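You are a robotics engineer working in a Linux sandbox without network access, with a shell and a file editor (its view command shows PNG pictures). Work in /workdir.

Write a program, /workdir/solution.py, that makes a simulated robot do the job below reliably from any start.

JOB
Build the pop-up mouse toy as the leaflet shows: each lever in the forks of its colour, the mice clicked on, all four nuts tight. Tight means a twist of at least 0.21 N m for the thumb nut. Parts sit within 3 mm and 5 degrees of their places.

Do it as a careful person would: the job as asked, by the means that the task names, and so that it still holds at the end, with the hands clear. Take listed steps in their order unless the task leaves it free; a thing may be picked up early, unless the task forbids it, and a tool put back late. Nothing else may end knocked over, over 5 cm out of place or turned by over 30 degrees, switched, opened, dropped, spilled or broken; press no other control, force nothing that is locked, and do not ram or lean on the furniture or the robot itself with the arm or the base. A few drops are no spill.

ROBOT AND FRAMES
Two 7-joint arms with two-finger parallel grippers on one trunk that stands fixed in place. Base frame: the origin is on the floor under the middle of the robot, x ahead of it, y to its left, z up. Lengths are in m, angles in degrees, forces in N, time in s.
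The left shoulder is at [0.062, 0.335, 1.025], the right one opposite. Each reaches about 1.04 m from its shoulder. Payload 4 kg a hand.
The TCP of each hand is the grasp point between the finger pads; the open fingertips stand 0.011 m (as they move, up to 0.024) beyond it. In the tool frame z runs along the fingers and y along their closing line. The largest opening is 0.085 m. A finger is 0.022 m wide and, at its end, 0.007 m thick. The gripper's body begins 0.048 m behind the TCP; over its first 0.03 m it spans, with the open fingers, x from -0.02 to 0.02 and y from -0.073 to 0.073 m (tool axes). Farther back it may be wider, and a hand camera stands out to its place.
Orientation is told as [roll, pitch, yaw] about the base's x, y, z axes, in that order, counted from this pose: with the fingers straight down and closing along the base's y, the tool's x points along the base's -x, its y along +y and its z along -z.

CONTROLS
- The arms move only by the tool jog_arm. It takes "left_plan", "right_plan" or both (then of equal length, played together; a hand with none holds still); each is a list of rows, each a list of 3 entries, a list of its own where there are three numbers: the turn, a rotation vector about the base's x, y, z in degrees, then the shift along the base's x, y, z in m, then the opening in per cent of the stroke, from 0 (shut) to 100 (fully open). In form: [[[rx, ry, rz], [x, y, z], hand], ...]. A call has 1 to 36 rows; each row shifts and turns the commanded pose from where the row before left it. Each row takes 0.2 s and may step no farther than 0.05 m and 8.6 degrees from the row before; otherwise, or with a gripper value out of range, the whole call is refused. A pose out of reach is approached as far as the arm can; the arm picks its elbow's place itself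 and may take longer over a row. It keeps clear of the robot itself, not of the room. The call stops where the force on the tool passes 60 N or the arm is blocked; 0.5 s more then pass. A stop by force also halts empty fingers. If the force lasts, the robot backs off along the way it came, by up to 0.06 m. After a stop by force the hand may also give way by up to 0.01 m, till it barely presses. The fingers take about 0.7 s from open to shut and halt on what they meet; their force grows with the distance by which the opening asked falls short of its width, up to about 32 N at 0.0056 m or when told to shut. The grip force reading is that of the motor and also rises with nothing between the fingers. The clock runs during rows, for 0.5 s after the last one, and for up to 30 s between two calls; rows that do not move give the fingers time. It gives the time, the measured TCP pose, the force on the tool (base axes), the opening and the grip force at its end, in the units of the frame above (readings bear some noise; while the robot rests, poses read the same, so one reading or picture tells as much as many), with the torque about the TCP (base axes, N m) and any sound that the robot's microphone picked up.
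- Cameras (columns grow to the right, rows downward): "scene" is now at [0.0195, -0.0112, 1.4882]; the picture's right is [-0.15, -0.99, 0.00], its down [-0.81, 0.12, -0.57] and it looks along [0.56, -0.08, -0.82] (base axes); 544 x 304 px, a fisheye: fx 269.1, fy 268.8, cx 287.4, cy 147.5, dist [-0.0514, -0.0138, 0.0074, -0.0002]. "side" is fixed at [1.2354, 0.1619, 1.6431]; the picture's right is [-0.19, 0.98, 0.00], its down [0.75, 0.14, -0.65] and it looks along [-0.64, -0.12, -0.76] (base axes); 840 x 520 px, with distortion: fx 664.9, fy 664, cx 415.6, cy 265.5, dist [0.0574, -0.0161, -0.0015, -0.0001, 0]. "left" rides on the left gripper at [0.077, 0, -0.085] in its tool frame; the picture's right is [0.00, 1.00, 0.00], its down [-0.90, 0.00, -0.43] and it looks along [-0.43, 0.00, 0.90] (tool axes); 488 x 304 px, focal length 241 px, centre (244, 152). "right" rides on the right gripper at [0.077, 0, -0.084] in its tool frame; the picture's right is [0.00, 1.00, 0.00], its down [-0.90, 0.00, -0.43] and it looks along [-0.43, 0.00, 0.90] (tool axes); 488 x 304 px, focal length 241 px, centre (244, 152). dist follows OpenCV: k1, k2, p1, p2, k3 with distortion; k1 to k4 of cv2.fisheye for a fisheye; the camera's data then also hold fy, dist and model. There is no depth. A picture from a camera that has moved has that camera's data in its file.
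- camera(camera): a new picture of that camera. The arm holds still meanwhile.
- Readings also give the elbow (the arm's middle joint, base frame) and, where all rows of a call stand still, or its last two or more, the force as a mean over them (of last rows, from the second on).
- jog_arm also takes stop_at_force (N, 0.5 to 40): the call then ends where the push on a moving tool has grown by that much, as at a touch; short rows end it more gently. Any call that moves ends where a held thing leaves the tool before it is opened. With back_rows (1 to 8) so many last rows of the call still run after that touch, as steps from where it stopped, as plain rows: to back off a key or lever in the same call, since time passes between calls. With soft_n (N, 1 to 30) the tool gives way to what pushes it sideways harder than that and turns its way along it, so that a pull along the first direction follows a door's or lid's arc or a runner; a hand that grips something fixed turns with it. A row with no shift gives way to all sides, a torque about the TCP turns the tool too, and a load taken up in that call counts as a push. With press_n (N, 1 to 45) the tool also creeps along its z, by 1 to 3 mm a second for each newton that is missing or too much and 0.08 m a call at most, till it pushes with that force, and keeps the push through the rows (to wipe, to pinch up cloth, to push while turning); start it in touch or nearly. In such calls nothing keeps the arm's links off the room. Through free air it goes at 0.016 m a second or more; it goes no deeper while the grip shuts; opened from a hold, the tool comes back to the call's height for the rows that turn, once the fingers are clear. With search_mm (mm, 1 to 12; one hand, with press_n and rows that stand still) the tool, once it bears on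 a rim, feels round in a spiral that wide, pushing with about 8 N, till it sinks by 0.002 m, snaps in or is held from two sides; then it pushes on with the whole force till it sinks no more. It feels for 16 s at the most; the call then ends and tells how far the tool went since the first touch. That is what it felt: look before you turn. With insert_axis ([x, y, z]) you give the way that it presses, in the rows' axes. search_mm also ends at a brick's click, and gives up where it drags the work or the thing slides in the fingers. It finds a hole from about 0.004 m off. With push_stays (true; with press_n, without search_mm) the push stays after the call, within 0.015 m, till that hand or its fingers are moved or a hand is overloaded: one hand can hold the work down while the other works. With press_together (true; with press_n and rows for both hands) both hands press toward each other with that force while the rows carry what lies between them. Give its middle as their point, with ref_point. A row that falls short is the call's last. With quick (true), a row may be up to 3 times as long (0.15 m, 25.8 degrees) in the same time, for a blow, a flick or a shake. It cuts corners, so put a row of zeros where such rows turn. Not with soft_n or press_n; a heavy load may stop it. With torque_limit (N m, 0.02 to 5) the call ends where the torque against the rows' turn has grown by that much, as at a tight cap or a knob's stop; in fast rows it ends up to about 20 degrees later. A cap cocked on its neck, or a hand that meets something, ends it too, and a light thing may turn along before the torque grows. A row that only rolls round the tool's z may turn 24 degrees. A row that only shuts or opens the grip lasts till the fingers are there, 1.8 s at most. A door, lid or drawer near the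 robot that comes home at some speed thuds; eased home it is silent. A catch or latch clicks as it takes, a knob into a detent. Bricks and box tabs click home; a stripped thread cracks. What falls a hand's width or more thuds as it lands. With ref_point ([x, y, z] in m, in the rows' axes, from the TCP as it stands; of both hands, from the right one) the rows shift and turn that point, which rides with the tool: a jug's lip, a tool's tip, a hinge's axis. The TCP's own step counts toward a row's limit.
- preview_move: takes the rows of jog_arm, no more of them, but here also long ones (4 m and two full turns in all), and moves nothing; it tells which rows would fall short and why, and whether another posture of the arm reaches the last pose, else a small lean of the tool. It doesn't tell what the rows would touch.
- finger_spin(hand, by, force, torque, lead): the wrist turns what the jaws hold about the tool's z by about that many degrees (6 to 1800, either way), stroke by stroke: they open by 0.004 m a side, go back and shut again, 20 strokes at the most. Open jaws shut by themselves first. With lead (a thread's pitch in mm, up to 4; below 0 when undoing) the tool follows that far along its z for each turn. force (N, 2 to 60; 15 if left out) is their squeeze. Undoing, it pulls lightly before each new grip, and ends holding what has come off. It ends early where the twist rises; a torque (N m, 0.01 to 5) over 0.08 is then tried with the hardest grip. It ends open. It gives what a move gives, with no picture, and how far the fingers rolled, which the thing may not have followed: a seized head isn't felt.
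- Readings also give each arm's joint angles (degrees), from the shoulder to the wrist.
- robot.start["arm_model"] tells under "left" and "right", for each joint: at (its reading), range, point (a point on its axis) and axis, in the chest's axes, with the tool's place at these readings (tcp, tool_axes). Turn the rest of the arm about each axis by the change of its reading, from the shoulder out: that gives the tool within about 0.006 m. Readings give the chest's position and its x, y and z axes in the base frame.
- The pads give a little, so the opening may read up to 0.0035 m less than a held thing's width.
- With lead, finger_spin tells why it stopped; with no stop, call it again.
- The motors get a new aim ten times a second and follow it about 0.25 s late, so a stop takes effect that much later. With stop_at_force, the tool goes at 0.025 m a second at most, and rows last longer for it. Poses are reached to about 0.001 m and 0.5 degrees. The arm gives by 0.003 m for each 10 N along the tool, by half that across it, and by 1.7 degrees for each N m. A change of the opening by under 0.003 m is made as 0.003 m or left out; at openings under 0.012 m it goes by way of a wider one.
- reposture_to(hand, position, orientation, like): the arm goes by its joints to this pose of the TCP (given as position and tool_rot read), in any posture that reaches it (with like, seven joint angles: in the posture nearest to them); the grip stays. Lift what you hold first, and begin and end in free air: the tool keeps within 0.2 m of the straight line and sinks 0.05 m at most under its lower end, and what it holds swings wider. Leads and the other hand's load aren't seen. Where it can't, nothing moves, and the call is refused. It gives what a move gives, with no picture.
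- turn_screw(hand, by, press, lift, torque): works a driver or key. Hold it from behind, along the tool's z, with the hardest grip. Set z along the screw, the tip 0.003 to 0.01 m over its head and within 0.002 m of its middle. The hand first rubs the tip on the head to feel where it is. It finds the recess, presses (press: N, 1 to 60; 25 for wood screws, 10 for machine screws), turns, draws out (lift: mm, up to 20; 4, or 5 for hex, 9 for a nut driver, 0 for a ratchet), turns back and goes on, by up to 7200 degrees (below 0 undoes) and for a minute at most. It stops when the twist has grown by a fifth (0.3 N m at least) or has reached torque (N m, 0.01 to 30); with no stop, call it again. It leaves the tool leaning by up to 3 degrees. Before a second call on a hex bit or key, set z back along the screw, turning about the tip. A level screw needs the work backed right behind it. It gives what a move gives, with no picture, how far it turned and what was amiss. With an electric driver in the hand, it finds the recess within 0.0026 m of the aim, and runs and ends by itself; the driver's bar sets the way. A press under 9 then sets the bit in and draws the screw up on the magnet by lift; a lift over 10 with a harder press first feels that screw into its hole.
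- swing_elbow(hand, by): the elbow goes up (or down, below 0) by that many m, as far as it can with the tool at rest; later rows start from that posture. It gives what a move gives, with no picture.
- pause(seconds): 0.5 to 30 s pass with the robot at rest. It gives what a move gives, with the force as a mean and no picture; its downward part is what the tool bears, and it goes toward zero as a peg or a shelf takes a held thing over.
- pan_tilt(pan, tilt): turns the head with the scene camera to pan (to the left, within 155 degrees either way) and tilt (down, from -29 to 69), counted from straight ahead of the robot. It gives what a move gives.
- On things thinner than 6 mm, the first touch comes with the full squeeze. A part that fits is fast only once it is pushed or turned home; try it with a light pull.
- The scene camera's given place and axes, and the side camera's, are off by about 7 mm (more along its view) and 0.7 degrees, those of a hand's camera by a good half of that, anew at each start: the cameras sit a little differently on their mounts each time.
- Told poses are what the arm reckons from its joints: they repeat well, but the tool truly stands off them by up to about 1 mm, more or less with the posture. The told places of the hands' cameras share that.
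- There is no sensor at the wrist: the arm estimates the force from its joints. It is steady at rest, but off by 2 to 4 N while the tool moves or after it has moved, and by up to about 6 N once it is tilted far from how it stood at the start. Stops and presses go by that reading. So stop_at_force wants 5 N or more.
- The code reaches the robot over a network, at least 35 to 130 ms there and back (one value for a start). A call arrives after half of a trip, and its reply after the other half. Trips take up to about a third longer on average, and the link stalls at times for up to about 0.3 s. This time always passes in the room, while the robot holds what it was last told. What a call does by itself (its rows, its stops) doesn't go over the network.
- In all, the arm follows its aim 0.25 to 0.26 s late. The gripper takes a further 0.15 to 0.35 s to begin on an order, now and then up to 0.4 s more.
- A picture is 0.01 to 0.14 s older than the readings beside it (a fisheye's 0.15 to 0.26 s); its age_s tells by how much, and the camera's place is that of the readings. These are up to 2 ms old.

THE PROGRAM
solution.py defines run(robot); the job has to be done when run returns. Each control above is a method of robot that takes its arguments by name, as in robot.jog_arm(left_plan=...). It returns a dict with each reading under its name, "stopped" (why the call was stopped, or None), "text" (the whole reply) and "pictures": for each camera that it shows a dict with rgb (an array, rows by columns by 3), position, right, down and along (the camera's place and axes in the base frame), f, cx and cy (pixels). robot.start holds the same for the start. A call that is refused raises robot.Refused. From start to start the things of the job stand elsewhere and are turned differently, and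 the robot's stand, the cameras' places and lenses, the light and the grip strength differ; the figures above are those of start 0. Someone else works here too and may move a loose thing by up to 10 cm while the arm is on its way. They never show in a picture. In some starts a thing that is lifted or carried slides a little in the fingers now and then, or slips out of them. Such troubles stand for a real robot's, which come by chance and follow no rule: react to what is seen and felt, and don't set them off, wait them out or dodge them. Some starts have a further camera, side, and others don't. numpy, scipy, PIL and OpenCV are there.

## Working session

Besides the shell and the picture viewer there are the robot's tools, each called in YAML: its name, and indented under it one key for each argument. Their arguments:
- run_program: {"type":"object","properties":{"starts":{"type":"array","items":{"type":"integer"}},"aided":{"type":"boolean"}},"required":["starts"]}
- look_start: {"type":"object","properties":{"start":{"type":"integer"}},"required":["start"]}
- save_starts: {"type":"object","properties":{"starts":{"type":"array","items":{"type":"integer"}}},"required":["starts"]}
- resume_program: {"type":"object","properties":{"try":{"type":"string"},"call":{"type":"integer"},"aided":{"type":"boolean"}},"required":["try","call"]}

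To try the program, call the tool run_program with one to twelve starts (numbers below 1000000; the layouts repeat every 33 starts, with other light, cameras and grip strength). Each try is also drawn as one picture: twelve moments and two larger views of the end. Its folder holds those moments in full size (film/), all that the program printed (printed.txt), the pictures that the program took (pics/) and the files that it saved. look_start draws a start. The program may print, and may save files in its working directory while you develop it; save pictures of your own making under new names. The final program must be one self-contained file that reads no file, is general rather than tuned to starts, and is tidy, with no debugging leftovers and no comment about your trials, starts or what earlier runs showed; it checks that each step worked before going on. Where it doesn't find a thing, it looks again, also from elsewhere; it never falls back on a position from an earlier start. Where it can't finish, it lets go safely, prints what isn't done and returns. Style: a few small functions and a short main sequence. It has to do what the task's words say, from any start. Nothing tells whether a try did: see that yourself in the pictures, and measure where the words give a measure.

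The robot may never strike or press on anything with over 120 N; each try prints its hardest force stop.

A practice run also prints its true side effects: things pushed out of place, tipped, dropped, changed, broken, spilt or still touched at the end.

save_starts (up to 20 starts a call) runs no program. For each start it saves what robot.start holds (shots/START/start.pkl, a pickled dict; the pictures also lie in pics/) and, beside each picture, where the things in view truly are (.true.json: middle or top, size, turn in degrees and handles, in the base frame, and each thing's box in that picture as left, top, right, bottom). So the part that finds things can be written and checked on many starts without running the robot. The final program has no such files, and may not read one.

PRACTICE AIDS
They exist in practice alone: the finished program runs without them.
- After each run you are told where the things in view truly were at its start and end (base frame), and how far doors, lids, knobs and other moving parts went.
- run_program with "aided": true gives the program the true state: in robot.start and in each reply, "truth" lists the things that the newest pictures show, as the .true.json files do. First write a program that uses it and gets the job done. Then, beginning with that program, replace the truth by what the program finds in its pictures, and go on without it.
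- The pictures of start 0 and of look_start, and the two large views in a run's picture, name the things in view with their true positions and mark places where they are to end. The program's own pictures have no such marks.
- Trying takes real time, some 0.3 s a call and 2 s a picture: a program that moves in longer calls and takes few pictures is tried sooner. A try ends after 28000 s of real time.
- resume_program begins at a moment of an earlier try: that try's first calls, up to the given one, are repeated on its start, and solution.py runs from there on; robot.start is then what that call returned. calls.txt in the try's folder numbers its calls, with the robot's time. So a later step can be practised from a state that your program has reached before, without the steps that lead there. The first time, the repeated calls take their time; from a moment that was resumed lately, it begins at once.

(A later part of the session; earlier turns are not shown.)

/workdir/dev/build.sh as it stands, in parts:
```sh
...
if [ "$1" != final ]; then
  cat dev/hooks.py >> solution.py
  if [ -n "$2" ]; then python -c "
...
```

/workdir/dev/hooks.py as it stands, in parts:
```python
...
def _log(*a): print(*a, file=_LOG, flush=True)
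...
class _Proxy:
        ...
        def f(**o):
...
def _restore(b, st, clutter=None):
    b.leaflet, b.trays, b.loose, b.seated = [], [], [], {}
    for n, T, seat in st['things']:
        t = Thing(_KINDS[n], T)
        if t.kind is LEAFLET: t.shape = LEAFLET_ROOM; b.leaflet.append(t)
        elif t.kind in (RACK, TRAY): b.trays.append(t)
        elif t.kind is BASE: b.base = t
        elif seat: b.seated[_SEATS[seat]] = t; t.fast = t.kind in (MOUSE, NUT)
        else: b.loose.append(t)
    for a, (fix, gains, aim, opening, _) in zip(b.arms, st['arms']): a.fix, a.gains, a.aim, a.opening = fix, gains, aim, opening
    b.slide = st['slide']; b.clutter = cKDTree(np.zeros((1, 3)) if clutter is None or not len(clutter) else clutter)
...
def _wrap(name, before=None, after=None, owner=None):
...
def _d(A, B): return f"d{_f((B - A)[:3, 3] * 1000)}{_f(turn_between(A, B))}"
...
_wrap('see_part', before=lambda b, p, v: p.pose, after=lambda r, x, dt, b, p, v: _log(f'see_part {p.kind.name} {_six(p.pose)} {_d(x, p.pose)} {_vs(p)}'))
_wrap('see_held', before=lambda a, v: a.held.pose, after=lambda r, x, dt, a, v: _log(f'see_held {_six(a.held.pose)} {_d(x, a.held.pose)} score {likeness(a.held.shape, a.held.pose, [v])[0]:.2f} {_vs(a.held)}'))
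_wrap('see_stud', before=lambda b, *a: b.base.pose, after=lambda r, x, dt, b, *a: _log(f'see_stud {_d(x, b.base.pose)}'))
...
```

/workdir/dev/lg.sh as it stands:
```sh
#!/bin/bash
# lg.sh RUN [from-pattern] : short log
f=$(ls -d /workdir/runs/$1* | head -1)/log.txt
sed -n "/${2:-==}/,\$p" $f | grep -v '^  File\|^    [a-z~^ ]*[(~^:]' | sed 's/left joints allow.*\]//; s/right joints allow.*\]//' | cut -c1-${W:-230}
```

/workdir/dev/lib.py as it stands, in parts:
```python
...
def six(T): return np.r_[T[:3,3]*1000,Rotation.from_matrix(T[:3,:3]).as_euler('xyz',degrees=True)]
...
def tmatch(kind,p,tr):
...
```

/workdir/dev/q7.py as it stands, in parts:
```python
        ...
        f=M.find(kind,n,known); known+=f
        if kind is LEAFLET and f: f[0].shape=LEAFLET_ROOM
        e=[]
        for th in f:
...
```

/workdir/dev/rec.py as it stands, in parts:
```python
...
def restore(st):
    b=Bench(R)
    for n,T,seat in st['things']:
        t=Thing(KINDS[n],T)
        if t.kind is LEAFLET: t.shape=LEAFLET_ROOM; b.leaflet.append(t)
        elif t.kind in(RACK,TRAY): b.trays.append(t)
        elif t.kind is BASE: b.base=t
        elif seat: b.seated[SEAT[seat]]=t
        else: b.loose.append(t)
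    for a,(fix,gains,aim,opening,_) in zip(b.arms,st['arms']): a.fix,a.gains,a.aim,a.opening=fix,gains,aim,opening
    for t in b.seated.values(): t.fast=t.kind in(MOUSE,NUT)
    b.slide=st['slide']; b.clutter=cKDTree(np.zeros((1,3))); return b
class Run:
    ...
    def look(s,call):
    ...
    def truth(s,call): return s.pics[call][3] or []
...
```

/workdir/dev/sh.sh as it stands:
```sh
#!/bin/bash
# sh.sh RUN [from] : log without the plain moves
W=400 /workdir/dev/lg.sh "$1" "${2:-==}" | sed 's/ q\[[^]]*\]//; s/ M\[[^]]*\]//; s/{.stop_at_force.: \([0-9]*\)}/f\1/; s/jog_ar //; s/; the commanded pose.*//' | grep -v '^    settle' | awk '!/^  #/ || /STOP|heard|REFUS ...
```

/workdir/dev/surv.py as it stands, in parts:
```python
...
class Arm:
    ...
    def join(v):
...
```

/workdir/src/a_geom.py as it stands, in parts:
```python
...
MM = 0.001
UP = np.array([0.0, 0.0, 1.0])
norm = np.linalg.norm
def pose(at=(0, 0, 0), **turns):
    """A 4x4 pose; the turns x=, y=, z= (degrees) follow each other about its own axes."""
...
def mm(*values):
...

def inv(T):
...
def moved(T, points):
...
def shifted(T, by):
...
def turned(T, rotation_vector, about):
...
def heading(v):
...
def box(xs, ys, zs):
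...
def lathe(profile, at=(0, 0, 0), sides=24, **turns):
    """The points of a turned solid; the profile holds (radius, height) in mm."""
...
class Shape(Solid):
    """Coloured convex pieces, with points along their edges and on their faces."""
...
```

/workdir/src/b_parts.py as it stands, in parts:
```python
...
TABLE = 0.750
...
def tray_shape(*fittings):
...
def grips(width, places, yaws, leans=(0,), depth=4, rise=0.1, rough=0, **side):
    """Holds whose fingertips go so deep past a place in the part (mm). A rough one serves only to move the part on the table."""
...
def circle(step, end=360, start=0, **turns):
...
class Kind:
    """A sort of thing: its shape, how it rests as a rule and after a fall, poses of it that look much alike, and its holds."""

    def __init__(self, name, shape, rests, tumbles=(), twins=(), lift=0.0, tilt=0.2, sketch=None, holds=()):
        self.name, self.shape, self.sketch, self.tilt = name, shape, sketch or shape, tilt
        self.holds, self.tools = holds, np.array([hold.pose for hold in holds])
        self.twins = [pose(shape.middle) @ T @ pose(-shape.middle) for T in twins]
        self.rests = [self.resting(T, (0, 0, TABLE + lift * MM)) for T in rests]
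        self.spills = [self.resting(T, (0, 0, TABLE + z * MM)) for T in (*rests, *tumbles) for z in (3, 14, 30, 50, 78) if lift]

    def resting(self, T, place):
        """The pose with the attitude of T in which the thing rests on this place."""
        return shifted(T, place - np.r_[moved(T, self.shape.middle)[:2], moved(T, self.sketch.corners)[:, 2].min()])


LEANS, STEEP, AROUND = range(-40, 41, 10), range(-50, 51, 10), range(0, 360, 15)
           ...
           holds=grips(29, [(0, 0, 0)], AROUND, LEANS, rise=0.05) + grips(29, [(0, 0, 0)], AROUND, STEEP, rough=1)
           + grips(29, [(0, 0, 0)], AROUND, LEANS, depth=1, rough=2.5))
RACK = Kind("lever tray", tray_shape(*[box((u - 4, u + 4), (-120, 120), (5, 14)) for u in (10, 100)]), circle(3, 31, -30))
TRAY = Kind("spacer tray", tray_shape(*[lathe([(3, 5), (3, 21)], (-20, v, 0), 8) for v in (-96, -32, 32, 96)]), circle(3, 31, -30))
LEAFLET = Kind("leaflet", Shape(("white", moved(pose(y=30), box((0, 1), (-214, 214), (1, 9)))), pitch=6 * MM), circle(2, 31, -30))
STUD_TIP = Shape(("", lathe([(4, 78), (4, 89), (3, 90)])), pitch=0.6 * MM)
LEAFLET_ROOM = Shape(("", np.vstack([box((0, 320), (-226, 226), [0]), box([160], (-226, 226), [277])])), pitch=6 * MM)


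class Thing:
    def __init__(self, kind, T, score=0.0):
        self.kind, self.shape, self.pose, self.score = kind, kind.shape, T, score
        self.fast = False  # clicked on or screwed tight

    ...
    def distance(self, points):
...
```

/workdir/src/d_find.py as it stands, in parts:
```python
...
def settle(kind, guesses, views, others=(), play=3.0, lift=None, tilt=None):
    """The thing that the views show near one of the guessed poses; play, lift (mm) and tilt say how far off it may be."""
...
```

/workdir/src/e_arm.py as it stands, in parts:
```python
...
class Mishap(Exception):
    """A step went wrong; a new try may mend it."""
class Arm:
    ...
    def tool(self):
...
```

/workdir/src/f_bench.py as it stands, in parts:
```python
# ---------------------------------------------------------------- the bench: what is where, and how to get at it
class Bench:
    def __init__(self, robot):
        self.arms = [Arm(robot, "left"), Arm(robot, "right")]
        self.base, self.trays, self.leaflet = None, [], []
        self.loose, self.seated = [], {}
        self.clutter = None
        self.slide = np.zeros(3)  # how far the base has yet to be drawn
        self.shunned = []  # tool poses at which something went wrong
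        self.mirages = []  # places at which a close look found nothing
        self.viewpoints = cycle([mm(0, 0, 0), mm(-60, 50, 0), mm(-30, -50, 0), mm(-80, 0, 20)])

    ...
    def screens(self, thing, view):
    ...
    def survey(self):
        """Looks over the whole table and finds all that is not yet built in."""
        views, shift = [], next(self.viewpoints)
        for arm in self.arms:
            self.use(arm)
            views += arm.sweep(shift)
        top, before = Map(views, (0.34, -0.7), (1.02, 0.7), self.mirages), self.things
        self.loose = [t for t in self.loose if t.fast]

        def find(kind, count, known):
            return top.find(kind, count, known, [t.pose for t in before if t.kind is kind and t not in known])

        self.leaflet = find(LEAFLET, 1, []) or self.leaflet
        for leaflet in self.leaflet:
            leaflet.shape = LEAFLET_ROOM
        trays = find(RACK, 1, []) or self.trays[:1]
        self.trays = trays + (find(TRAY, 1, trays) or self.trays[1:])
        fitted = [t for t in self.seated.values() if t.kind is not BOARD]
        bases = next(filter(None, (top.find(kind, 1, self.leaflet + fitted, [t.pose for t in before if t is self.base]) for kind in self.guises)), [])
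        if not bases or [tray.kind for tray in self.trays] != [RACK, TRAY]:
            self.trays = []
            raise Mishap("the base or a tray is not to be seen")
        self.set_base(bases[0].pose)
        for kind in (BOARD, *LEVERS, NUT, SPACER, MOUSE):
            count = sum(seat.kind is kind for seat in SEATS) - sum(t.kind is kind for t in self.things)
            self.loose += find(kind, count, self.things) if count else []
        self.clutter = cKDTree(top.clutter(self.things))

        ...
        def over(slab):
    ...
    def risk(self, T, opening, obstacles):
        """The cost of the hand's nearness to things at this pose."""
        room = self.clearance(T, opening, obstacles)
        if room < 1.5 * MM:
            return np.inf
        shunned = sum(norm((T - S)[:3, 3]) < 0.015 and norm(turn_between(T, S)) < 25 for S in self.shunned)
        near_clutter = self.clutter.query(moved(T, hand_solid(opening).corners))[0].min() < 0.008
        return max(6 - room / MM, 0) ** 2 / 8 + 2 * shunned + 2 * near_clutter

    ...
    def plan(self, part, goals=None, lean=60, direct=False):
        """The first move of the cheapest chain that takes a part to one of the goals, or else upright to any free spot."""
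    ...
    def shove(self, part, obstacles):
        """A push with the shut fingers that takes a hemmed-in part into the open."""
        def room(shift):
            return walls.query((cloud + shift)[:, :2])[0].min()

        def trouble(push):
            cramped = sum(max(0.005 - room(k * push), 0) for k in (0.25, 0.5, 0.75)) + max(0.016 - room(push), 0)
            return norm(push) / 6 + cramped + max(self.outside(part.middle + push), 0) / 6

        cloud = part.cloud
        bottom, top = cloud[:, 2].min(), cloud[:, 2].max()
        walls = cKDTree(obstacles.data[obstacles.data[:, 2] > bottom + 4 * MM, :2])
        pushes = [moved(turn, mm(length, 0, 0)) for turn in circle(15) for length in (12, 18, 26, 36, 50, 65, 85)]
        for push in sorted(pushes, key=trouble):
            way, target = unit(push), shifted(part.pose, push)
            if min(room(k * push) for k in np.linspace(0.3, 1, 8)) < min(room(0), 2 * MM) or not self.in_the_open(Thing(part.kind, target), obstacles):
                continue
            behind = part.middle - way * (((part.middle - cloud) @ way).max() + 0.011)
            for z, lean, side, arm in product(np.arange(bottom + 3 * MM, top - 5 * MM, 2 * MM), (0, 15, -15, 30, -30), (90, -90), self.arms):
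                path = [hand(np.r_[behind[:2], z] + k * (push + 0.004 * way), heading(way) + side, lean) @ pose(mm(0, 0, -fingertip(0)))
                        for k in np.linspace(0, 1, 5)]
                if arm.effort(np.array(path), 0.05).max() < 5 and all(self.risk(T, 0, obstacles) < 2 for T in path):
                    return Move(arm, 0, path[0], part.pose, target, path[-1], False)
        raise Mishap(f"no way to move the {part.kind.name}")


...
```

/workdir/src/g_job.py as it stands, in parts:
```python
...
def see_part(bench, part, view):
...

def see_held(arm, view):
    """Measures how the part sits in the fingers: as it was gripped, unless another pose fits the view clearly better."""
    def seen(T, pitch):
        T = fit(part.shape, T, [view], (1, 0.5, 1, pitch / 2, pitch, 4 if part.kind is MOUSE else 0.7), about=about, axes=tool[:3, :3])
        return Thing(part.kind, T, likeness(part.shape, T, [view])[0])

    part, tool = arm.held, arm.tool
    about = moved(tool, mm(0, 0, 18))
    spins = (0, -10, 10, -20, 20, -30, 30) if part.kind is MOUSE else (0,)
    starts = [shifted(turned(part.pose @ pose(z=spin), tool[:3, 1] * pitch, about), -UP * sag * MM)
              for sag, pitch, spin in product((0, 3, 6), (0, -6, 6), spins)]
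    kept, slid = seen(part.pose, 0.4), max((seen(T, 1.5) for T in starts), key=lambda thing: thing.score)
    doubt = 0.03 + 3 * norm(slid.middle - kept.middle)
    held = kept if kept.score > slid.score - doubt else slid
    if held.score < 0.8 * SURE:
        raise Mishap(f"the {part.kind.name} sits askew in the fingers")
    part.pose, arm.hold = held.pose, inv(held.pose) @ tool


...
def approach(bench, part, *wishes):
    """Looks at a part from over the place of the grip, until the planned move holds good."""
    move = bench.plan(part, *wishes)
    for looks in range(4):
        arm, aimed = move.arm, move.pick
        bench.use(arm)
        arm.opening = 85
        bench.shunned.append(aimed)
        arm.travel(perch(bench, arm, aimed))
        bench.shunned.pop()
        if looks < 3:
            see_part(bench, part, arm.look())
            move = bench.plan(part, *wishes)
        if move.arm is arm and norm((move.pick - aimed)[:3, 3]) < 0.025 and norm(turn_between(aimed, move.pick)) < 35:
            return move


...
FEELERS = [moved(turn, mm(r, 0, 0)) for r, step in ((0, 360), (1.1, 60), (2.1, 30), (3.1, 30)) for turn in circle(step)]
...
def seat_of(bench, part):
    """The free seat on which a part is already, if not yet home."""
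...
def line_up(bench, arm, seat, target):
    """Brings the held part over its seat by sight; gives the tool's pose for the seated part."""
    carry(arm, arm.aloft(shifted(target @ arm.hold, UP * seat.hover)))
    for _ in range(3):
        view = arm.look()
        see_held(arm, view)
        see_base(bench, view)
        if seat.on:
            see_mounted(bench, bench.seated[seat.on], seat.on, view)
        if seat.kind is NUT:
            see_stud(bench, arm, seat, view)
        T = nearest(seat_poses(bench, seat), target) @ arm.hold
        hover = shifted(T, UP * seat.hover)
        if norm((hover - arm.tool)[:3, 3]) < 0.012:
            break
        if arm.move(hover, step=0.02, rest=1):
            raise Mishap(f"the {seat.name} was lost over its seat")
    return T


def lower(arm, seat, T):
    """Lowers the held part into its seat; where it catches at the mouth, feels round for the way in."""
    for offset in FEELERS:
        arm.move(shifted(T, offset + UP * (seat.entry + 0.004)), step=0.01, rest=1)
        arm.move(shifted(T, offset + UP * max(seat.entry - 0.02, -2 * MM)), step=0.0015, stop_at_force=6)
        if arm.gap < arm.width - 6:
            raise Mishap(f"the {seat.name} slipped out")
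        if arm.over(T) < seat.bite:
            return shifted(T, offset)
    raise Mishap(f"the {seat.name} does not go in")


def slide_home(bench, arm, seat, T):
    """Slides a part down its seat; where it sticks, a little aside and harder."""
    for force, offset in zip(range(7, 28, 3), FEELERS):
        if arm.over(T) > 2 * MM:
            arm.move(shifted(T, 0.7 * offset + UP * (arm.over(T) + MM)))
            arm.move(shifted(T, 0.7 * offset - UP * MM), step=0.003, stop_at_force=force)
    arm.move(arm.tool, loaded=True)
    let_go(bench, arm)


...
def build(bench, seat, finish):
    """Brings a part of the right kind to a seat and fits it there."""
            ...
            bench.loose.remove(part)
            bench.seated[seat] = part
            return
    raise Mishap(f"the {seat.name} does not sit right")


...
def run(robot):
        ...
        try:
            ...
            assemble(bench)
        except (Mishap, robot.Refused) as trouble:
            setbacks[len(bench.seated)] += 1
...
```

View /tmp/o.png

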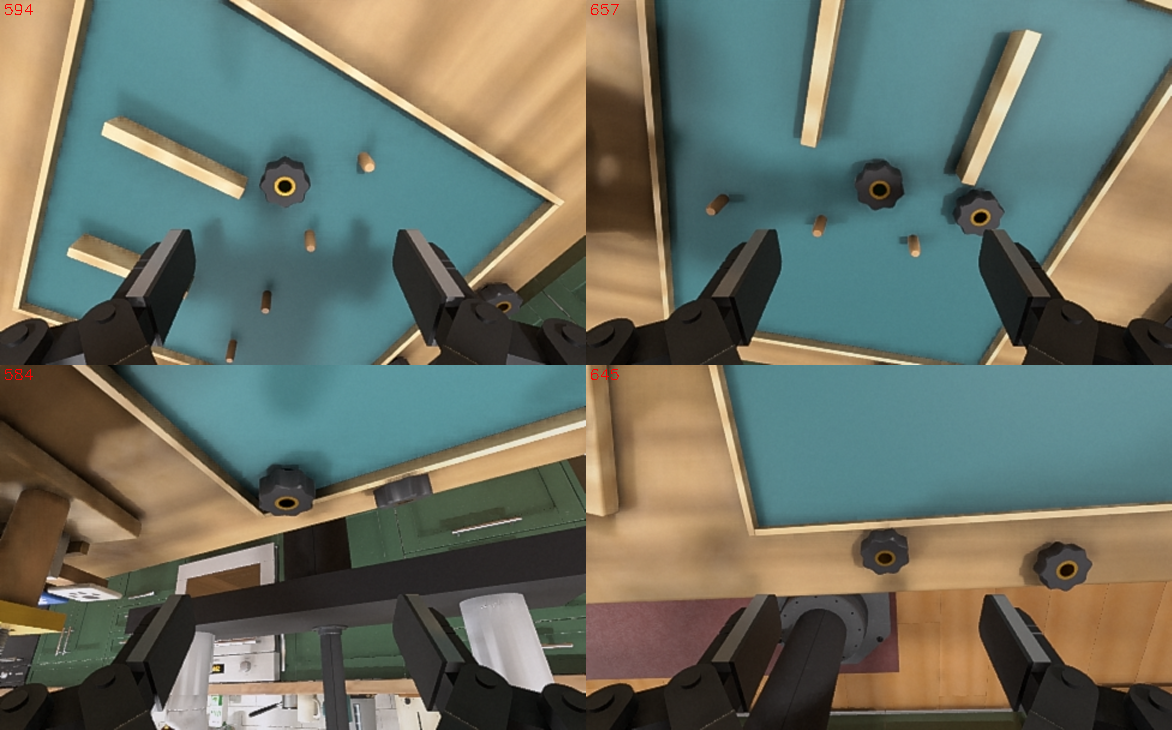

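```bash
cd /workdir/dev && export OMP_NUM_THREADS=1 OPENBLAS_NUM_THREADS=1 && python - <<'E'
from rec import *
r=Run('018_start139')
for c,px in ((657,[(801,145),(815,146),(960,181),(973,184),(1020,30),(1041,33),(712,206),(818,229),(915,249)]),(594,[(102,134),(112,120),(241,197),(247,180),(68,254),(75,240),(367,166),(310,244),(266,305)])):
    b,arm,v=r.look(c); tray=b.trays[1]
    s=settle(TRAY,[tray.pose],[v],[],play=4); print(six(tray.pose),six(s.pose),s.score)
    for x,y in px:
        x=(x%586)/1.2; y/=1.2
        d=v.frame[:3,:3]@np.r_[(np.array([x,y])-v.centre)/v.f,1]; p=v.eye+d*(TABLE+.021-v.eye[2])/d[2]
        print(moved(inv(s.pose),p)*1000)
E
```

```text
[ 661.11 -293.05  747.25    0.13    1.24    0.38] [ 663.9  -294.5   749.5    -0.01    1.16    0.28] 0.7788661879747028
[34.83 49.36 22.22]
[36.14 42.02 22.24]
[ 35.86 -41.08  22.22]
[ 35.92 -49.    22.22]
[113.81 -38.85  23.8 ]
[115.08 -48.6   23.82]
[-16.52  95.56  21.19]
[-17.36  31.85  21.16]
[-17.38 -31.28  21.15]
[ 654.71 -293.31  749.12    0.79    1.23   -0.45] [ 665.35 -292.19  750.65    1.23    0.41    0.3 ] 0.8217272877505604
[114.34 -42.73  22.08]
[111.56 -52.83  22.28]
[ 34.35 -43.77  21.54]
[ 36.03 -55.57  21.8 ]
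[114.99  50.37  20.09]
[113.21  36.35  20.38]
[-18.48 -96.03  22.28]
[-18.69 -33.85  20.95]
[-19.28  29.46  19.59]
```

```bash
cd /workdir && W=170 dev/sh.sh 018_start138 "== make_room" | sed -n '1,/== green lever/p' | grep -v "^- \|^survey" | head -50; echo; W=170 dev/sh.sh 018_start139 "== mouse on the green" | sed -n '1,/== mouse on the blue/p' | grep -v "^- \|^survey" | head -40
```

```text
== make_room (state at call 44, t70)
plan 0.8s spacer right w20 pick [570.1 -90.0 807.9 -179.4 0.5 -12.7] lean 1 put [616.0 -292.0 813.1 180.0 0.0 -0.0] lean 0 final True
see_part spacer [570.0 -90.5 778.1 -0.1 0.0 -18.7] d[0.0 -0.9 0.2][-0.8 -0.3 -6.0] err[-0.0 -0.5 0.1] yaw77.3 tilt 0.1/0
plan 0.8s spacer right w20 pick [570.0 -90.4 808.1 179.9 0.0 -18.7] lean 0 put [616.0 -292.0 813.1 180.0 0.0 -0.0] lean 0 final True
plan 0.7s spacer right w20 pick [579.8 -44.7 807.7 179.9 -0.1 -7.7] lean 0 put [660.0 -296.0 813.1 180.0 0.0 -0.0] lean 0 final True
see_part spacer [580.1 -45.2 778.1 -0.1 0.0 1.5] d[0.2 -0.5 0.4][-0.1 0.2 9.2] err[0.1 -0.2 0.1] yaw-0.5 tilt 0.2/0
plan 0.7s spacer right w20 pick [580.1 -45.2 808.1 179.9 0.0 1.5] lean 0 put [660.0 -296.0 813.1 180.0 0.0 -0.0] lean 0 final True
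plan 1.0s mouse left w22 pick [552.8 18.5 775.7 180.0 44.1 65.2] lean 44 put [631.0 -231.3 781.5 180.0 -30.0 -60.0] lean 30 final True
see_part mouse [545.6 3.3 763.0 -102.3 -14.3 -20.3] d[0.6 1.7 0.6][-1.4 4.0 0.9] err[0.9 2.6 0.2] yaw132.7 tilt 101.9/103
plan 1.0s mouse left w22 pick [553.2 21.0 775.4 180.0 46.9 66.6] lean 47 put [631.0 -231.3 781.5 180.0 -30.0 -60.0] lean 30 final True
plan 0.0s base right w28 pick [680.4 -11.3 803.7 -179.7 -9.9 -10.1] lean 10 put [595.4 -11.3 803.7 -179.7 -9.9 -10.1] lean 10 final True
see_base [730.1 3.2 749.6 0.3 0.0 -10.0] d[-0.0 -0.3 0.2][-0.0 -0.0 -0.0] err[0.1 0.0 -0.4] yaw-0.0 tilt 0.3/0
see_base [646.2 2.6 749.4 0.2 0.1 -10.5] d[1.8 -0.3 0.5][0.2 0.0 -0.2] err[0.2 0.4 -0.6] yaw-0.5 tilt 0.2/0
== red lever (state at call 90, t205)
plan 0.4s red lever left w12 pick [806.9 283.1 789.9 180.0 -9.9 0.1] lean 10 put [677.0 66.9 805.4 -179.8 -9.9 -10.5] lean 10 final True
see_part red lever [745.1 282.5 768.4 -0.1 -0.0 0.0] d[-0.3 -0.5 0.3][0.3 -0.1 -0.0] err[0.1 -0.5 -0.6] yaw0.0 tilt 0.1/0
plan 0.4s red lever left w12 pick [806.6 282.6 790.2 180.0 -10.0 0.0] lean 10 put [677.0 66.9 805.4 -179.8 -9.9 -10.5] lean 10 final True
  #98 t225 l 12  p[800.4 273.6 887.3] r[-0.1 10.2 179.5] F[0.6 -1.7 -0.2] g0.0 STOP row 4 (left hand): the held thing left the tool 
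!! line_up: Mishap stopped in row 4 (left hand): the held thing left the tool
!! build: Mishap stopped in row 4 (left hand): the held thing left the tool
== survey
== make_room (state at call 142, t283)
== red lever (state at call 142, t283)
plan 0.5s red lever left w12 pick [807.2 294.8 789.9 180.0 -10.0 4.9] lean 10 put [677.0 66.8 804.9 -179.7 -9.9 -10.6] lean 10 final True
see_part red lever [744.7 288.4 769.9 -1.0 -3.6 4.9] d[-1.3 -1.1 1.8][-0.4 -3.7 -0.0] err[-2.1 -0.7 1.4] yaw-0.1 tilt 3.8/0
plan 0.6s red lever left w12 pick [804.5 293.5 795.5 180.0 -13.6 4.9] lean 14 put [677.0 66.8 804.9 -179.7 -9.9 -10.6] lean 10 final True
see_held [617.1 78.1 863.2 0.1 4.4 -10.4] d[1.0 -0.1 -1.3][0.6 4.4 -0.0] score 0.67 err[-0.2 -0.6 -0.5] yaw0.6 tilt 4.4/4
see_base [646.2 2.1 748.4 0.3 -0.1 -10.4] d[-0.0 -0.5 -0.4][-0.0 -0.2 0.1] err[0.1 -0.1 -1.6] yaw-0.4 tilt 0.3/0
see_held [616.5 77.4 809.3 0.5 -0.2 -10.8] d[-0.0 0.1 0.2][-0.0 -0.1 -0.0] score 0.63 err[-0.7 -0.4 0.3] yaw0.2 tilt 0.5/1
see_base [646.1 1.9 748.7 0.2 -0.0 -10.4] d[-0.1 -0.2 0.3][-0.1 0.1 -0.0] err[-0.0 -0.2 -1.3] yaw-0.4 tilt 0.2/0
  #156 t346 l 15 f6 p[674.0 66.8 810.8] r[-0.4 14.4 169.5] F[0.2 0.2 1.2] g12.1 STOP row 15 (left hand) touch 
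over red lever [0.2 0.2 0.5]
see_base [646.1 2.2 748.6 0.3 0.1 -10.4] d[0.0 0.2 -0.1][0.1 0.1 0.0] err[0.1 -0.1 -1.4] yaw-0.4 tilt 0.3/0
see_part red lever [616.4 78.2 782.9 0.4 0.3 -10.5] d[0.2 0.7 0.1][0.2 0.3 -0.0] err[-0.7 -0.6 -1.1] yaw0.5 tilt 0.5/0
misfit red lever [0.0 0.5 -0.1 0.1 0.2 -0.1] across 0.5 up -0.1 turn 0.2 fast False err[-0.7 -0.6 -1.1] yaw0.5 tilt 0.5/0
inspect red lever True
== green lever (state at call 161, t351)

== mouse on the green lever (state at call 175, t359)
plan 1.6s mouse right w22 pick [481.4 243.1 778.5 180.0 35.3 -55.3] lean 35 put [589.6 388.9 780.4 180.0 -40.0 60.0] lean 40 final True
see_part mouse [471.7 257.7 763.7 109.2 36.4 46.2] d[-0.0 0.6 0.6][3.5 3.9 0.1] err[-0.9 0.8 0.1] yaw117.2 tilt 105.4/103
plan 1.4s mouse right w22 pick [481.0 244.2 779.6 180.0 30.4 -55.4] lean 30 put [538.7 400.3 778.9 180.0 -50.0 30.0] lean 50 final True
plan 0.7s mouse left w22 pick [552.0 408.0 781.5 180.0 0.0 30.0] lean 0 put [665.3 35.4 827.4 178.7 -0.2 -15.7] lean 1 final True
!! see_part: Mishap the mouse is not where it was
!! approach: Mishap the mouse is not where it was
!! build: Mishap the mouse is not where it was
== survey
== make_room (state at call 232, t462)
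== mouse on the green lever (state at call 232, t462)
plan 0.3s mouse left w22 pick [568.7 347.4 781.7 179.0 0.6 22.4] lean 1 put [662.6 37.2 828.5 -180.0 0.8 6.7] lean 1 final True
see_part mouse [569.4 347.2 755.0 -0.1 -0.0 -0.2] d[0.7 0.4 -0.2][1.0 -0.2 -0.1] err[-0.6 0.2 0.7] yaw-0.2 tilt 0.1/0
plan 0.6s mouse left w22 pick [569.4 347.2 781.5 179.9 0.0 22.3] lean 0 put [662.6 37.2 828.5 -180.0 0.8 6.7] lean 1 final True
see_held [662.4 37.1 859.5 -0.2 1.0 -14.9] d[0.3 -0.2 -0.7][0.0 -0.0 0.8] score 0.55 err[-0.4 0.1 0.1] yaw1.1 tilt 1.0/1
see_base [638.1 20.8 749.3 -0.0 0.2 -15.6] d[3.6 -0.9 -2.0][-0.2 -0.6 0.5] err[0.2 0.7 -0.7] yaw0.4 tilt 0.2/0
see_mounted green lever [-0.2 -0.8 -0.0 0.0 0.0 0.5] err[-0.8 0.4 -0.6] yaw-0.1 tilt 0.2/0
see_held [665.2 36.9 821.8 -0.1 0.4 -15.2] d[-0.0 -0.0 -0.0][-0.0 -0.0 -0.3] score 0.55 err[-0.7 1.0 -0.6] yaw-0.2 tilt 0.5/1
see_base [638.0 21.0 749.2 -0.1 0.2 -15.5] d[-0.0 0.2 -0.1][-0.1 0.1 0.1] err[0.2 1.0 -0.8] yaw0.5 tilt 0.3/0
see_mounted green lever [-0.2 -1.0 0.0 0.0 0.0 0.4] err[-0.8 0.4 -0.7] yaw-0.1 tilt 0.3/0
  #246 t527 l 12 f6 p[665.4 36.8 833.4] r[-0.1 -0.5 -173.2] F[0.6 0.7 1.9] g21.6 STOP row 10 (left hand) touch 
over mouse [0.3 -0.3 6.2]
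  #253 t533 l 1  p[665.2 37.0 828.7] r[-0.2 -0.6 -173.3] F[-1.4 -0.9 11.3] g21.6  heard: snap
see_base [637.9 20.7 749.5 -0.1 0.2 -15.5] d[-0.2 -0.3 0.3][0.0 -0.1 -0.0] err[0.0 0.7 -0.5] yaw0.5 tilt 0.2/0
see_part mouse [664.1 37.1 800.4 -0.8 0.8 -15.5] d[-1.2 0.3 0.4][-0.5 0.8 -0.4] err[-0.7 0.2 -1.0] yaw0.5 tilt 1.2/1
misfit mouse on the green lever [-1.3 -0.3 0.1 -0.7 0.6 0.0] across 1.1 up 0.1 turn 1.0 fast True err[-0.7 0.2 -1.0] yaw0.5 tilt 1.2/1
inspect mouse on the green lever True
== mouse on the blue lever (state at call 258, t538)
```

```bash
cd /workdir && A=1 W=150 dev/sh.sh 018_start156 "== mouse on the red" | sed -n '1,/== mouse on the green/p' | grep -v "^survey" | sed -n '1,200p' | awk '/click_home/{f=1} f || !/^  #/' ; grep -h "^misfit" runs/018_start*/log.txt | grep -v nut | awk '{for(i=1;i<=NF;i++) if($i=="across") print $2,$(i+1),$(i+3),$(i+5)}' | sort | awk '{k=($1=="mouse")?"mouse":($1=="cheese")?"board":($1~/rear|front/)?"spacer":"lever"; s[k]=s[k]" "$2"/"$3"/"$4} END {for(k in s) print k, s[k]}'
```

```text
== mouse on the red lever (state at call 137, t300)
- approach
plan 2.8s mouse left w0 pick [791.3 306.0 786.3 180.0 -15.0 60.0] lean 15 put [810.4 295.0 786.3 180.0 -15.0 60.0] lean 15 final False
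see_part mouse [816.9 288.3 769.6 -110.5 15.0 3.6] d[2.2 0.6 9.0][-11.9 -1.9 -0.5] err[-1.2 1.0 5.0] yaw-135.4 tilt 109.8/103
plan 3.2s mouse left w0 pick [791.2 300.8 787.6 180.0 -30.0 60.0] lean 30 put [810.2 289.8 787.6 180.0 -30.0 60.0] lean 30 final False
- nudge
- approach
plan 1.3s mouse left w22 pick [823.9 295.8 783.1 153.5 31.4 82.4] lean 40 put [714.0 436.8 778.9 180.0 -50.0 97.5] lean 50 final True
see_part mouse [830.0 289.4 763.8 -112.0 43.2 13.1] d[-2.5 10.2 -5.8][-5.4 27.7 10.1] err[-0.3 -0.0 0.1] yaw-116.9 tilt 105.9/103
plan 1.9s mouse left w22 pick [823.5 301.4 779.7 180.0 -30.9 -61.4] lean 31 put [624.0 419.8 775.9 -180.0 50.0 90.0] lean 50 final True
see_part mouse [830.2 290.3 762.9 -103.9 34.1 20.5] d[0.3 0.9 -0.9][8.7 -6.8 2.3] err[-0.1 1.1 0.2] yaw-109.5 tilt 101.5/103
plan 1.8s mouse left w22 pick [824.4 301.1 779.8 180.0 -26.5 -61.6] lean 26 put [624.0 419.8 775.9 -180.0 50.0 90.0] lean 50 final True
- grip
- set_down
- let_go
- approach
plan 0.7s mouse left w22 pick [624.0 404.0 781.5 180.0 0.0 -45.0] lean 0 put [678.7 117.2 826.7 -179.8 0.7 40.3] lean 1 final True
see_part mouse [625.1 412.9 755.0 -0.0 0.0 -139.5] d[1.1 8.9 0.0][0.0 0.0 -49.5] err[-0.9 1.9 0.7] yaw0.5 tilt 0.0/0
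plan 0.7s mouse left w22 pick [625.1 412.9 781.5 180.0 0.0 -72.0] lean 0 put [678.7 117.2 826.7 -179.5 0.6 62.8] lean 1 final True
- grip
- line_up
see_held [678.6 117.2 859.9 -0.5 0.5 -5.4] d[0.1 0.3 -0.4][-0.0 0.0 -0.6] score 0.62 err[-0.2 -0.7 -0.4] yaw-0.4 tilt 0.7/1
see_base [651.3 49.4 750.3 -0.4 0.2 -4.7] d[1.3 -1.4 0.6][-0.3 -0.4 0.0] err[-0.5 -0.3 0.3] yaw0.3 tilt 0.5/0
see_mounted red lever [0.3 -0.8 -0.0 0.0 -0.0 0.1] err[-0.5 -0.6 -0.1] yaw0.4 tilt 0.5/0
see_held [680.0 115.8 823.5 -0.2 -0.0 -4.2] d[0.3 0.2 0.1][0.0 -0.0 0.2] score 0.65 err[0.0 -0.1 0.1] yaw-0.2 tilt 0.2/1
see_base [651.6 49.4 750.1 -0.5 0.3 -4.7] d[0.3 0.1 -0.2][-0.1 0.0 0.0] err[-0.2 -0.2 0.1] yaw0.3 tilt 0.5/0
see_mounted red lever [0.3 -0.8 -0.0 0.0 -0.0 0.2] err[-0.2 -0.4 -0.4] yaw0.5 tilt 0.5/0
- lower
over mouse [0.2 -0.1 8.0]
- click_home
  #170 t399 l 2  p[679.6 116.0 835.6] r[-0.2 -0.5 -116.7] F[0.7 2.1 -1.4] g21.6  
  #171 t400 l 1  p[679.9 115.9 835.3] r[-0.1 -0.5 -116.7] F[-0.2 1.9 1.5] g21.6  
  #172 t401 l 1  p[679.8 115.9 835.1] r[0.0 -0.4 -116.7] F[-0.4 2.7 4.2] g21.6  
  #173 t402 l 1  p[679.7 115.9 834.3] r[0.1 -0.4 -116.8] F[-0.5 1.7 6.3] g21.6  
  #174 t402 l 1  p[679.5 116.0 833.5] r[0.3 -0.6 -116.8] F[1.8 3.7 8.6] g21.6  
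  #175 t403 l 1  p[679.5 115.9 833.1] r[0.3 -0.6 -116.8] F[0.8 4.0 11.0] g21.6  
  #176 t404 l 1  p[679.5 116.1 832.6] r[0.1 -0.6 -116.3] F[1.1 1.3 12.7] g21.6  
  #177 t405 l 1  p[679.9 116.0 832.0] r[-0.1 -0.7 -116.8] F[-1.4 1.9 15.4] g21.6  
  #178 t406 l 1  p[679.6 116.3 829.9] r[0.0 -0.6 -116.8] F[1.1 3.1 15.1] g21.6  
  #179 t407 l 1  p[679.6 116.2 829.5] r[0.1 -0.6 -116.7] F[0.4 3.2 17.2] g21.6  
  #180 t408 l 1  p[679.7 115.9 828.0] r[0.1 -0.6 -116.7] F[-0.2 2.1 18.5] g21.6  
  #181 t409 l 1  p[679.6 115.9 827.0] r[0.1 -0.2 -116.3] F[0.5 2.8 19.1] g21.6  
  #182 t410 l 1  p[679.6 116.1 825.8] r[0.0 -0.5 -116.8] F[-1.0 1.6 18.4] g21.6  
  #183 t410 l 1  p[679.5 115.6 820.0] r[0.0 -0.4 -116.9] F[2.7 1.6 13.5] g21.2  
  #184 t412 l 3  p[679.2 115.7 820.0] r[-0.3 -0.4 -116.9] F[1.2 2.2 -1.1] g21.2  
- let_go
  #185 t413 l 3  p[679.4 115.7 820.0] r[-0.3 -0.4 -116.9] F[1.4 2.2 -1.4] g33.6  
  #186 t415 l 4  p[679.3 116.0 855.5] r[-0.3 -0.4 -116.8] F[1.6 0.6 -0.8] g33.6  
  #187 t417 l 3  p[679.3 115.8 855.4] r[-0.3 -0.4 -116.8] F[1.5 0.6 -0.9] g0.0  
  #188 t418 l 2  p[679.9 116.6 864.2] r[-0.3 -0.4 -116.8] F[-0.1 1.8 1.4] g0.0  
  #189 t419 l 1  p[680.4 116.0 861.7] r[0.2 -0.7 -116.3] F[-0.4 0.9 0.6] g0.0  
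  #190 t420 l 1  p[679.8 117.3 859.7] r[-0.2 -0.4 -116.9] F[1.8 3.0 -0.5] g0.0  
  #191 t420 l 1  p[680.3 116.1 857.7] r[-0.2 -0.4 -116.8] F[0.7 2.3 -0.5] g0.0  
  #192 t421 l 1  p[679.7 117.2 854.9] r[-0.3 -0.4 -116.8] F[1.6 0.3 -0.6] g0.0  
  #193 t422 l 1  p[680.9 116.3 854.6] r[0.2 -0.8 -116.3] F[0.2 1.3 4.1] g0.0  
  #194 t423 l 1  p[681.3 116.1 854.5] r[0.3 -0.6 -116.8] F[0.0 1.2 5.7] g0.0  
  #195 t424 l 1  p[680.6 116.1 854.4] r[0.3 -0.4 -116.9] F[0.0 0.7 7.0] g0.0  
  #196 t425 l 1  p[680.7 116.0 854.3] r[0.0 -0.4 -116.4] F[-1.5 0.9 8.4] g0.0  
  #197 t426 l 1  p[680.6 116.3 854.2] r[0.4 -0.7 -116.9] F[0.2 0.6 11.3] g0.0  
  #198 t426 l 1  p[680.0 115.9 854.0] r[0.1 -0.3 -116.5] F[3.7 0.6 13.4] g0.0  
  #199 t427 l 1  p[681.7 116.5 852.1] r[-0.2 -0.7 -116.5] F[0.1 1.6 12.5] g0.0  heard: snap
  #200 t429 l 3  p[681.6 116.5 852.3] r[-0.3 -0.7 -116.5] F[0.4 1.8 -0.8] g0.0  
over None [1.6 -0.1 0.4]
  #201 t430 l 2  p[681.6 116.5 854.5] r[-0.2 -0.7 -116.5] F[1.8 0.3 -1.4] g0.0  
  #202 t432 l 3  p[681.4 116.4 855.3] r[-0.2 -0.7 -116.5] F[1.6 -0.3 -1.7] g30.0  
  #203 t432 l 2  p[681.8 116.6 865.3] r[-0.2 -0.7 -116.5] F[1.6 0.3 -0.6] g30.0  
  #204 t434 l 4  p[681.9 116.4 879.7] r[0.0 -0.4 -116.5] F[0.1 1.1 0.4] g85.2  
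see_base [651.3 49.3 750.1 -0.5 0.2 -4.7] d[-0.3 -0.2 0.1][0.0 -0.0 -0.0] err[-0.5 -0.4 0.1] yaw0.3 tilt 0.5/0
see_part mouse [679.2 115.5 800.4 -0.5 2.5 -4.8] d[-0.5 -0.7 0.0][0.2 2.3 -0.3] err[-1.2 -1.4 -1.0] yaw0.2 tilt 2.6/3
misfit mouse on the red lever [0.1 -1.1 -0.1 -0.0 2.3 -0.1] across 0.5 up -0.1 turn 2.3 fast True err[-1.2 -1.4 -1.0] yaw0.2 tilt 2.6/3
inspect mouse on the red lever True
== mouse on the green lever (state at call 205, t434)
mouse  0.2/-0.0/0.3 0.2/-0.0/2.1 0.2/0.0/0.6 0.3/-0.0/0.8 0.3/-0.0/1.0 0.3/-0.0/2.7 0.3/0.0/0.8 0.3/0.0/0.9 0.4/-0.1/2.7 0.5/-0.0/1.1 0.5/-0.1/0.7 0.5/-0.1/2.3 0.6/-0.1/1.6 0.7/-0.1/0.8 0.7/0.1/0.5 1.1/0.1/1.0
spacer  0.3/0.0/0.6 0.3/0.0/1.0 0.4/-0.0/0.5 0.4/-0.0/0.8 0.5/-0.0/0.6 0.5/-0.1/0.7 0.5/0.0/0.5 0.7/-0.1/0.9 0.2/-0.1/0.5 0.3/-0.1/0.7 0.4/-0.1/0.2 0.4/-0.1/0.9 0.5/0.0/0.5 0.5/0.1/0.7 0.6/-0.0/1.0 1.2/-0.0/1.1
board  0.4/-0.1/0.6 0.5/7.2/0.8 0.7/-0.1/0.4 0.9/-0.1/0.3 1.0/-0.2/0.9
lever  0.4/-0.1/0.5 0.4/-0.1/0.5 0.4/0.0/0.5 0.5/-0.0/0.3 0.1/-0.0/0.4 0.2/-0.0/0.1 0.8/-0.1/0.3 1.0/-0.0/0.4 0.2/-0.1/0.3 0.5/-0.1/0.2 0.8/-0.0/0.2 0.9/-0.0/0.4 0.3/-0.1/0.3 0.5/-0.0/0.5 0.5/0.0/0.4 0.7/-0.1/0.3
```

```bash
cd /workdir/dev && export OMP_NUM_THREADS=1 OPENBLAS_NUM_THREADS=1 && python - <<'E'
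def sub(p,*pairs):
    p='/workdir/'+p; s=open(p).read()
    for a,b in pairs:
        assert s.count(a)==1,(p,a,s.count(a)); s=s.replace(a,b)
    open(p,'w').write(s)
sub('src/b_parts.py',
('''    """A sort of thing: its shape, how it rests as a rule and after a fall, poses of it that look much alike, and its holds."""

    def __init__(self, name, shape, rests, tumbles=(), twins=(), lift=0.0, tilt=0.2, sketch=None, holds=()):
        self.name, self.shape, self.sketch, self.tilt = name, shape, sketch or shape, tilt
''','''    """A sort of thing: its look and the room it takes, how it rests as a rule and after a fall, look-alike poses, and its holds."""

    def __init__(self, name, shape, rests, tumbles=(), twins=(), lift=0.0, tilt=0.2, sketch=None, room=None, holds=()):
        self.name, self.shape, self.sketch, self.room, self.tilt = name, shape, sketch or shape, room or shape, tilt
'''),
('''           + grips(29, [(0, 0, 0)], AROUND, LEANS, depth=1, rough=2.5))''',
 '''           + grips(29, [(0, 0, 0)], AROUND, LEANS, depth=1, rough=2.5) + grips(29, [(0, 0, 0)], AROUND, depth=-2.8, rough=4))'''),
('''TRAY = Kind("spacer tray", tray_shape(*[lathe([(3, 5), (3, 21)], (-20, v, 0), 8) for v in (-96, -32, 32, 96)]), circle(3, 31, -30))
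LEAFLET = Kind("leaflet", Shape(("white", moved(pose(y=30), box((0, 1), (-214, 214), (1, 9)))), pitch=6 * MM), circle(2, 31, -30))
''','''PEGS = [lathe([(3, 5), (3, 21)], (-20, v, 0), 8) for v in (-96, -32, 32, 96)]
TRAY = Kind("spacer tray", tray_shape(*PEGS), circle(3, 31, -30),
            room=tray_shape(*PEGS, *[box((35, 115), (v - 4, v + 4), (5, 21)) for v in (-45, 45)]))
LEAFLET = Kind("leaflet", Shape(("white", moved(pose(y=30), box((0, 1), (-214, 214), (1, 9)))), pitch=6 * MM), circle(2, 31, -30),
               room=Shape(("", np.vstack([box((0, 320), (-226, 226), [0]), box([160], (-226, 226), [277])])), pitch=6 * MM))
'''),
('''LEAFLET_ROOM = Shape(("", np.vstack([box((0, 320), (-226, 226), [0]), box([160], (-226, 226), [277])])), pitch=6 * MM)
''',''),
('kind, kind.shape, T, score','kind, kind.room, T, score'))
sub('src/f_bench.py',
('''        for leaflet in self.leaflet:
            leaflet.shape = LEAFLET_ROOM
''',''),
('''        self.shunned = []  #''','''        self.berth = BERTH  # the least room for the fingers; it shrinks while no way is found
        self.shunned = []  #'''),
('''class Bench:
''','''BERTH = 1.5 * MM


class Bench:
'''),
('if room < 1.5 * MM:','if room < self.berth:'),
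('''        raise Mishap(f"no way to move the {part.kind.name}")''','''        self.berth -= 0.8 * MM
        raise Mishap(f"no way to move the {part.kind.name}")'''))
sub('src/g_job.py',
('''def see_held(arm, view):''','''def see_around(bench, part, view):
    """Places what lies beside a part by the same view, since the grip depends on the gaps between them."""
    for thing in bench.trays + bench.loose:
        if thing is not part and thing.distance(part.cloud).min() < 0.025 and not seat_of(bench, thing):
            seen = settle(thing.kind, [thing.pose], [view], bench.screens(thing, view), lift=1)
            if seen.score > 0.62:
                thing.pose = seen.pose


def see_held(arm, view):'''),
('''            see_part(bench, part, arm.look())
            move = bench.plan(part, *wishes)''','''            view = arm.look()
            see_part(bench, part, view)
            see_around(bench, part, view)
            move = bench.plan(part, *wishes)'''),
('''    for offset in FEELERS:
        arm.move(shifted(T, offset + UP * (seat.entry + 0.004))''','''    heights = [seat.entry] * 2
    for offset in FEELERS:
        arm.move(shifted(T, offset + UP * (seat.entry + 0.004))'''),
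('''        if arm.over(T) < seat.bite:
            return shifted(T, offset)
''','''        if arm.over(T) < seat.bite + min(sorted(heights)[-2] - seat.entry, 2.5 * MM):  # the part may hang lower than it seemed
            return shifted(T, offset)
        heights.append(arm.over(T))
'''),
('''    for force, offset in zip(range(7, 28, 3), FEELERS):
        if arm.over(T) > 2 * MM:
            arm.move(shifted(T, 0.7 * offset + UP * (arm.over(T) + MM)))
            arm.move(shifted(T, 0.7 * offset - UP * MM), step=0.003, stop_at_force=force)
''','''    for force, offset, turn in zip(range(7, 22), FEELERS, cycle((0, 0.3, -0.3, 0))):
        if arm.over(T) > 2 * MM:
            aside = shifted(turned(T, UP * turn, T[:3, 3]), 0.7 * offset)
            arm.move(shifted(aside, UP * (arm.over(T) + MM)))
            arm.move(shifted(aside, -UP * MM), step=0.003, stop_at_force=force)
'''),
('''            bench.seated[seat] = part
''','''            bench.seated[seat], bench.berth = part, BERTH
'''),
('except (Mishap, robot.Refused) as trouble:','except (Mishap, robot.Refused, ValueError) as trouble:'))
sub('dev/hooks.py',("t.shape = LEAFLET_ROOM; ",""),
("_wrap('see_held',","_wrap('see_around', before=lambda b, p, v: [(t, t.pose) for t in b.things], after=lambda r, x, dt, b, p, v: _log(f'see_around {dt:.1f}s', *[f'{t.kind.name} {_d(T, t.pose)}' for t, T in x if T is not t.pose]))\n_wrap('see_held',"))
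sub('dev/rec.py',("t.shape=LEAFLET_ROOM; ",""))
sub('dev/q7.py',("        if kind is LEAFLET and f: f[0].shape=LEAFLET_ROOM\n",""))
E
cat > s7.py <<'E'
from rec import *
import lib
for run in sys.argv[1:]:
    r=Run(run); E=[]
    for c in sorted(r.looks):
        if r.looks[c][6] is not None: continue
        b,arm,v=r.look(c); tr=r.truth(c)
        part=min(b.loose,key=lambda p:norm(p.middle-moved(arm.tool,mm(0,0,20))+UP*.05),default=None)
        if part is None or norm((part.middle-arm.tool[:3,3])[:2])>.06 or seat_of(b,part): continue
        x=[(t,t.pose) for t in b.things]; t0=time.time(); see_around(b,part,v); o=[]
        for t,T in x:
            if T is t.pose: continue
            if t in b.trays: o.append(f"T{(t.pose[:2,3]*1000).round()}{heading(t.pose[:3,0]):.1f}")
            else:
                m,d=tmatch(t.kind,t.middle,tr)
                if m: o.append(f"{t.kind.name[:3]} {norm(moved(T,t.shape.middle)-m['centre'])*1000:.0f}>{norm(t.middle-m['centre'])*1000:.0f}")
        E.append(f"{c}({time.time()-t0:.0f}s) "+' '.join(o))
    print(run,[(t.pose[:2,3]*1000).round() for t in restore(r.states[min(r.states)][0]).trays],'; '.join(E))
E
(python s7.py 018_start139 018_start138 > /tmp/a.txt 2>&1 &  python s7.py 018_start156 016_start136 > /tmp/b.txt 2>&1; wait); cat /tmp/a.txt /tmp/b.txt
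```

```text
018_start139 [array([659., 315.]), array([ 655., -294.])] 48(0s) ; 71(0s) T[659. 315.]0.4; 88(0s) T[660. 315.]0.3; 105(0s) T[659. 316.]0.2; 122(0s) T[659. 315.]0.2; 139(0s) T[660. 316.]0.3; 150(0s) ; 177(0s) T[659. 320.]-0.2; 188(0s) T[661. 316.]0.3; 236(0s) T[660. 316.]0.3 mou 2>1; 260(0s) T[660. 316.]0.3; 284(0s) ; 297(0s) T[660. 315.]-0.5; 307(0s) ; 332(0s) T[ 658. -296.]-0.4; 349(0s) T[ 657. -296.]-0.5; 366(0s) T[ 659. -297.]-0.8; 383(0s) ; 400(0s) T[ 660. -297.]-0.2; 450(0s) T[ 659. -297.]-0.7; 461(0s) T[660. 316.]0.3; 584(0s) T[ 655. -295.]-0.8; 594(0s) T[ 664. -292.]0.2; 645(0s) T[ 665. -296.]0.4; 647(0s) T[ 664. -297.]-0.0; 657(0s) T[ 664. -295.]0.3; 672(0s) T[ 664. -295.]0.5; 683(0s) T[660. 316.]0.2; 699(0s) T[ 665. -289.]0.4
018_start138 [array([711., 315.]), array([ 710., -295.])] 48(0s) ; 58(0s) ; 69(0s) ; 93(0s) T[710. 315.]0.1; 146(0s) T[710. 314.]0.1; 163(0s) T[710. 316.]0.1; 173(1s) T[710. 315.]0.1 blu 1>1 mou 1>3; 190(0s) T[710. 315.]-0.0; 207(0s) T[710. 314.]0.0; 258(0s) T[711. 314.]-0.0; 275(0s) T[710. 315.]0.1; 302(0s) T[ 710. -295.]0.1; 330(0s) T[710. 315.]0.0; 340(0s) T[711. 311.]-0.1; 351(0s) ; 376(0s) ; 386(0s) T[710. 318.]-0.1; 397(0s) ; 442(0s) T[ 710. -295.]-0.0 spa 1>2; 471(1s) T[ 710. -295.]0.1 spa 1>2 spa 1>0; 524(1s) T[ 710. -295.]0.1 nut 1>4; 534(0s) T[ 710. -296.]-0.1; 551(0s) T[ 710. -295.]0.0; 576(0s) T[ 710. -295.]0.1; 593(0s) T[ 709. -296.]0.1; 608(0s) T[ 710. -295.]0.1; 611(0s) T[ 710. -296.]0.2; 621(0s) T[710. 315.]0.1; 656(0s) T[ 709. -295.]0.1; 681(0s) T[ 710. -295.]0.1; 692(0s) T[710. 315.]0.2; 708(0s) T[ 710. -295.]0.0
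018_start156 [array([657., 365.]), array([ 654., -250.])] 48(0s) ; 71(0s) T[659. 365.]0.4; 88(0s) T[661. 364.]0.4; 105(0s) T[658. 365.]0.3; 122(0s) T[659. 365.]0.2; 139(0s) T[660. 365.]0.2; 147(0s) T[660. 364.]-0.1; 149(0s) T[659. 365.]0.3; 159(0s) T[659. 366.]0.2; 208(0s) T[660. 365.]-0.2; 210(0s) T[661. 365.]-0.1; 212(0s) T[660. 365.]-0.2; 223(0s) T[659. 365.]0.3; 225(0s) T[659. 366.]0.3; 256(0s) T[660. 365.]0.3; 278(0s) ; 289(0s) T[ 655. -251.]1.0; 338(0s) ; 358(0s) T[ 655. -251.]1.1; 375(0s) T[ 654. -251.]0.9; 392(0s) T[ 655. -251.]1.0; 409(0s) T[ 654. -251.]1.0; 426(0s) ; 428(0s) ; 439(0s) T[659. 365.]0.2; 474(0s) T[ 655. -252.]0.9; 489(0s) T[ 655. -250.]1.0; 500(0s) T[ 654. -250.]1.3; 516(0s) T[ 655. -251.]1.1
016_start136 [array([558., 366.]), array([ 559., -243.])] 46(0s) ; 57(0s) T[559. 366.]-0.4; 73(0s) T[559. 365.]-0.5; 89(0s) T[559. 365.]-0.4; 105(0s) T[558. 365.]-0.6; 121(0s) T[559. 364.]-0.5; 151(0s) ; 161(0s) T[558. 364.]-0.9; 164(0s) T[560. 366.]0.1; 167(0s) T[561. 365.]-0.7; 169(0s) T[558. 363.]-0.8; 180(0s) T[ 560. -245.]-0.4; 182(1s) T[ 561. -245.]-0.4 nut 3>3; 213(0s) ; 223(0s) ; 247(0s) ; 260(0s) ; 311(0s) ; 322(0s) T[560. 366.]0.1; 333(0s) ; 336(0s) ; 361(0s) ; 404(0s) ; 461(0s) ; 599(0s) ; 602(0s) ; 604(0s) ; 607(0s) ; 653(0s) ; 678(0s) 
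```

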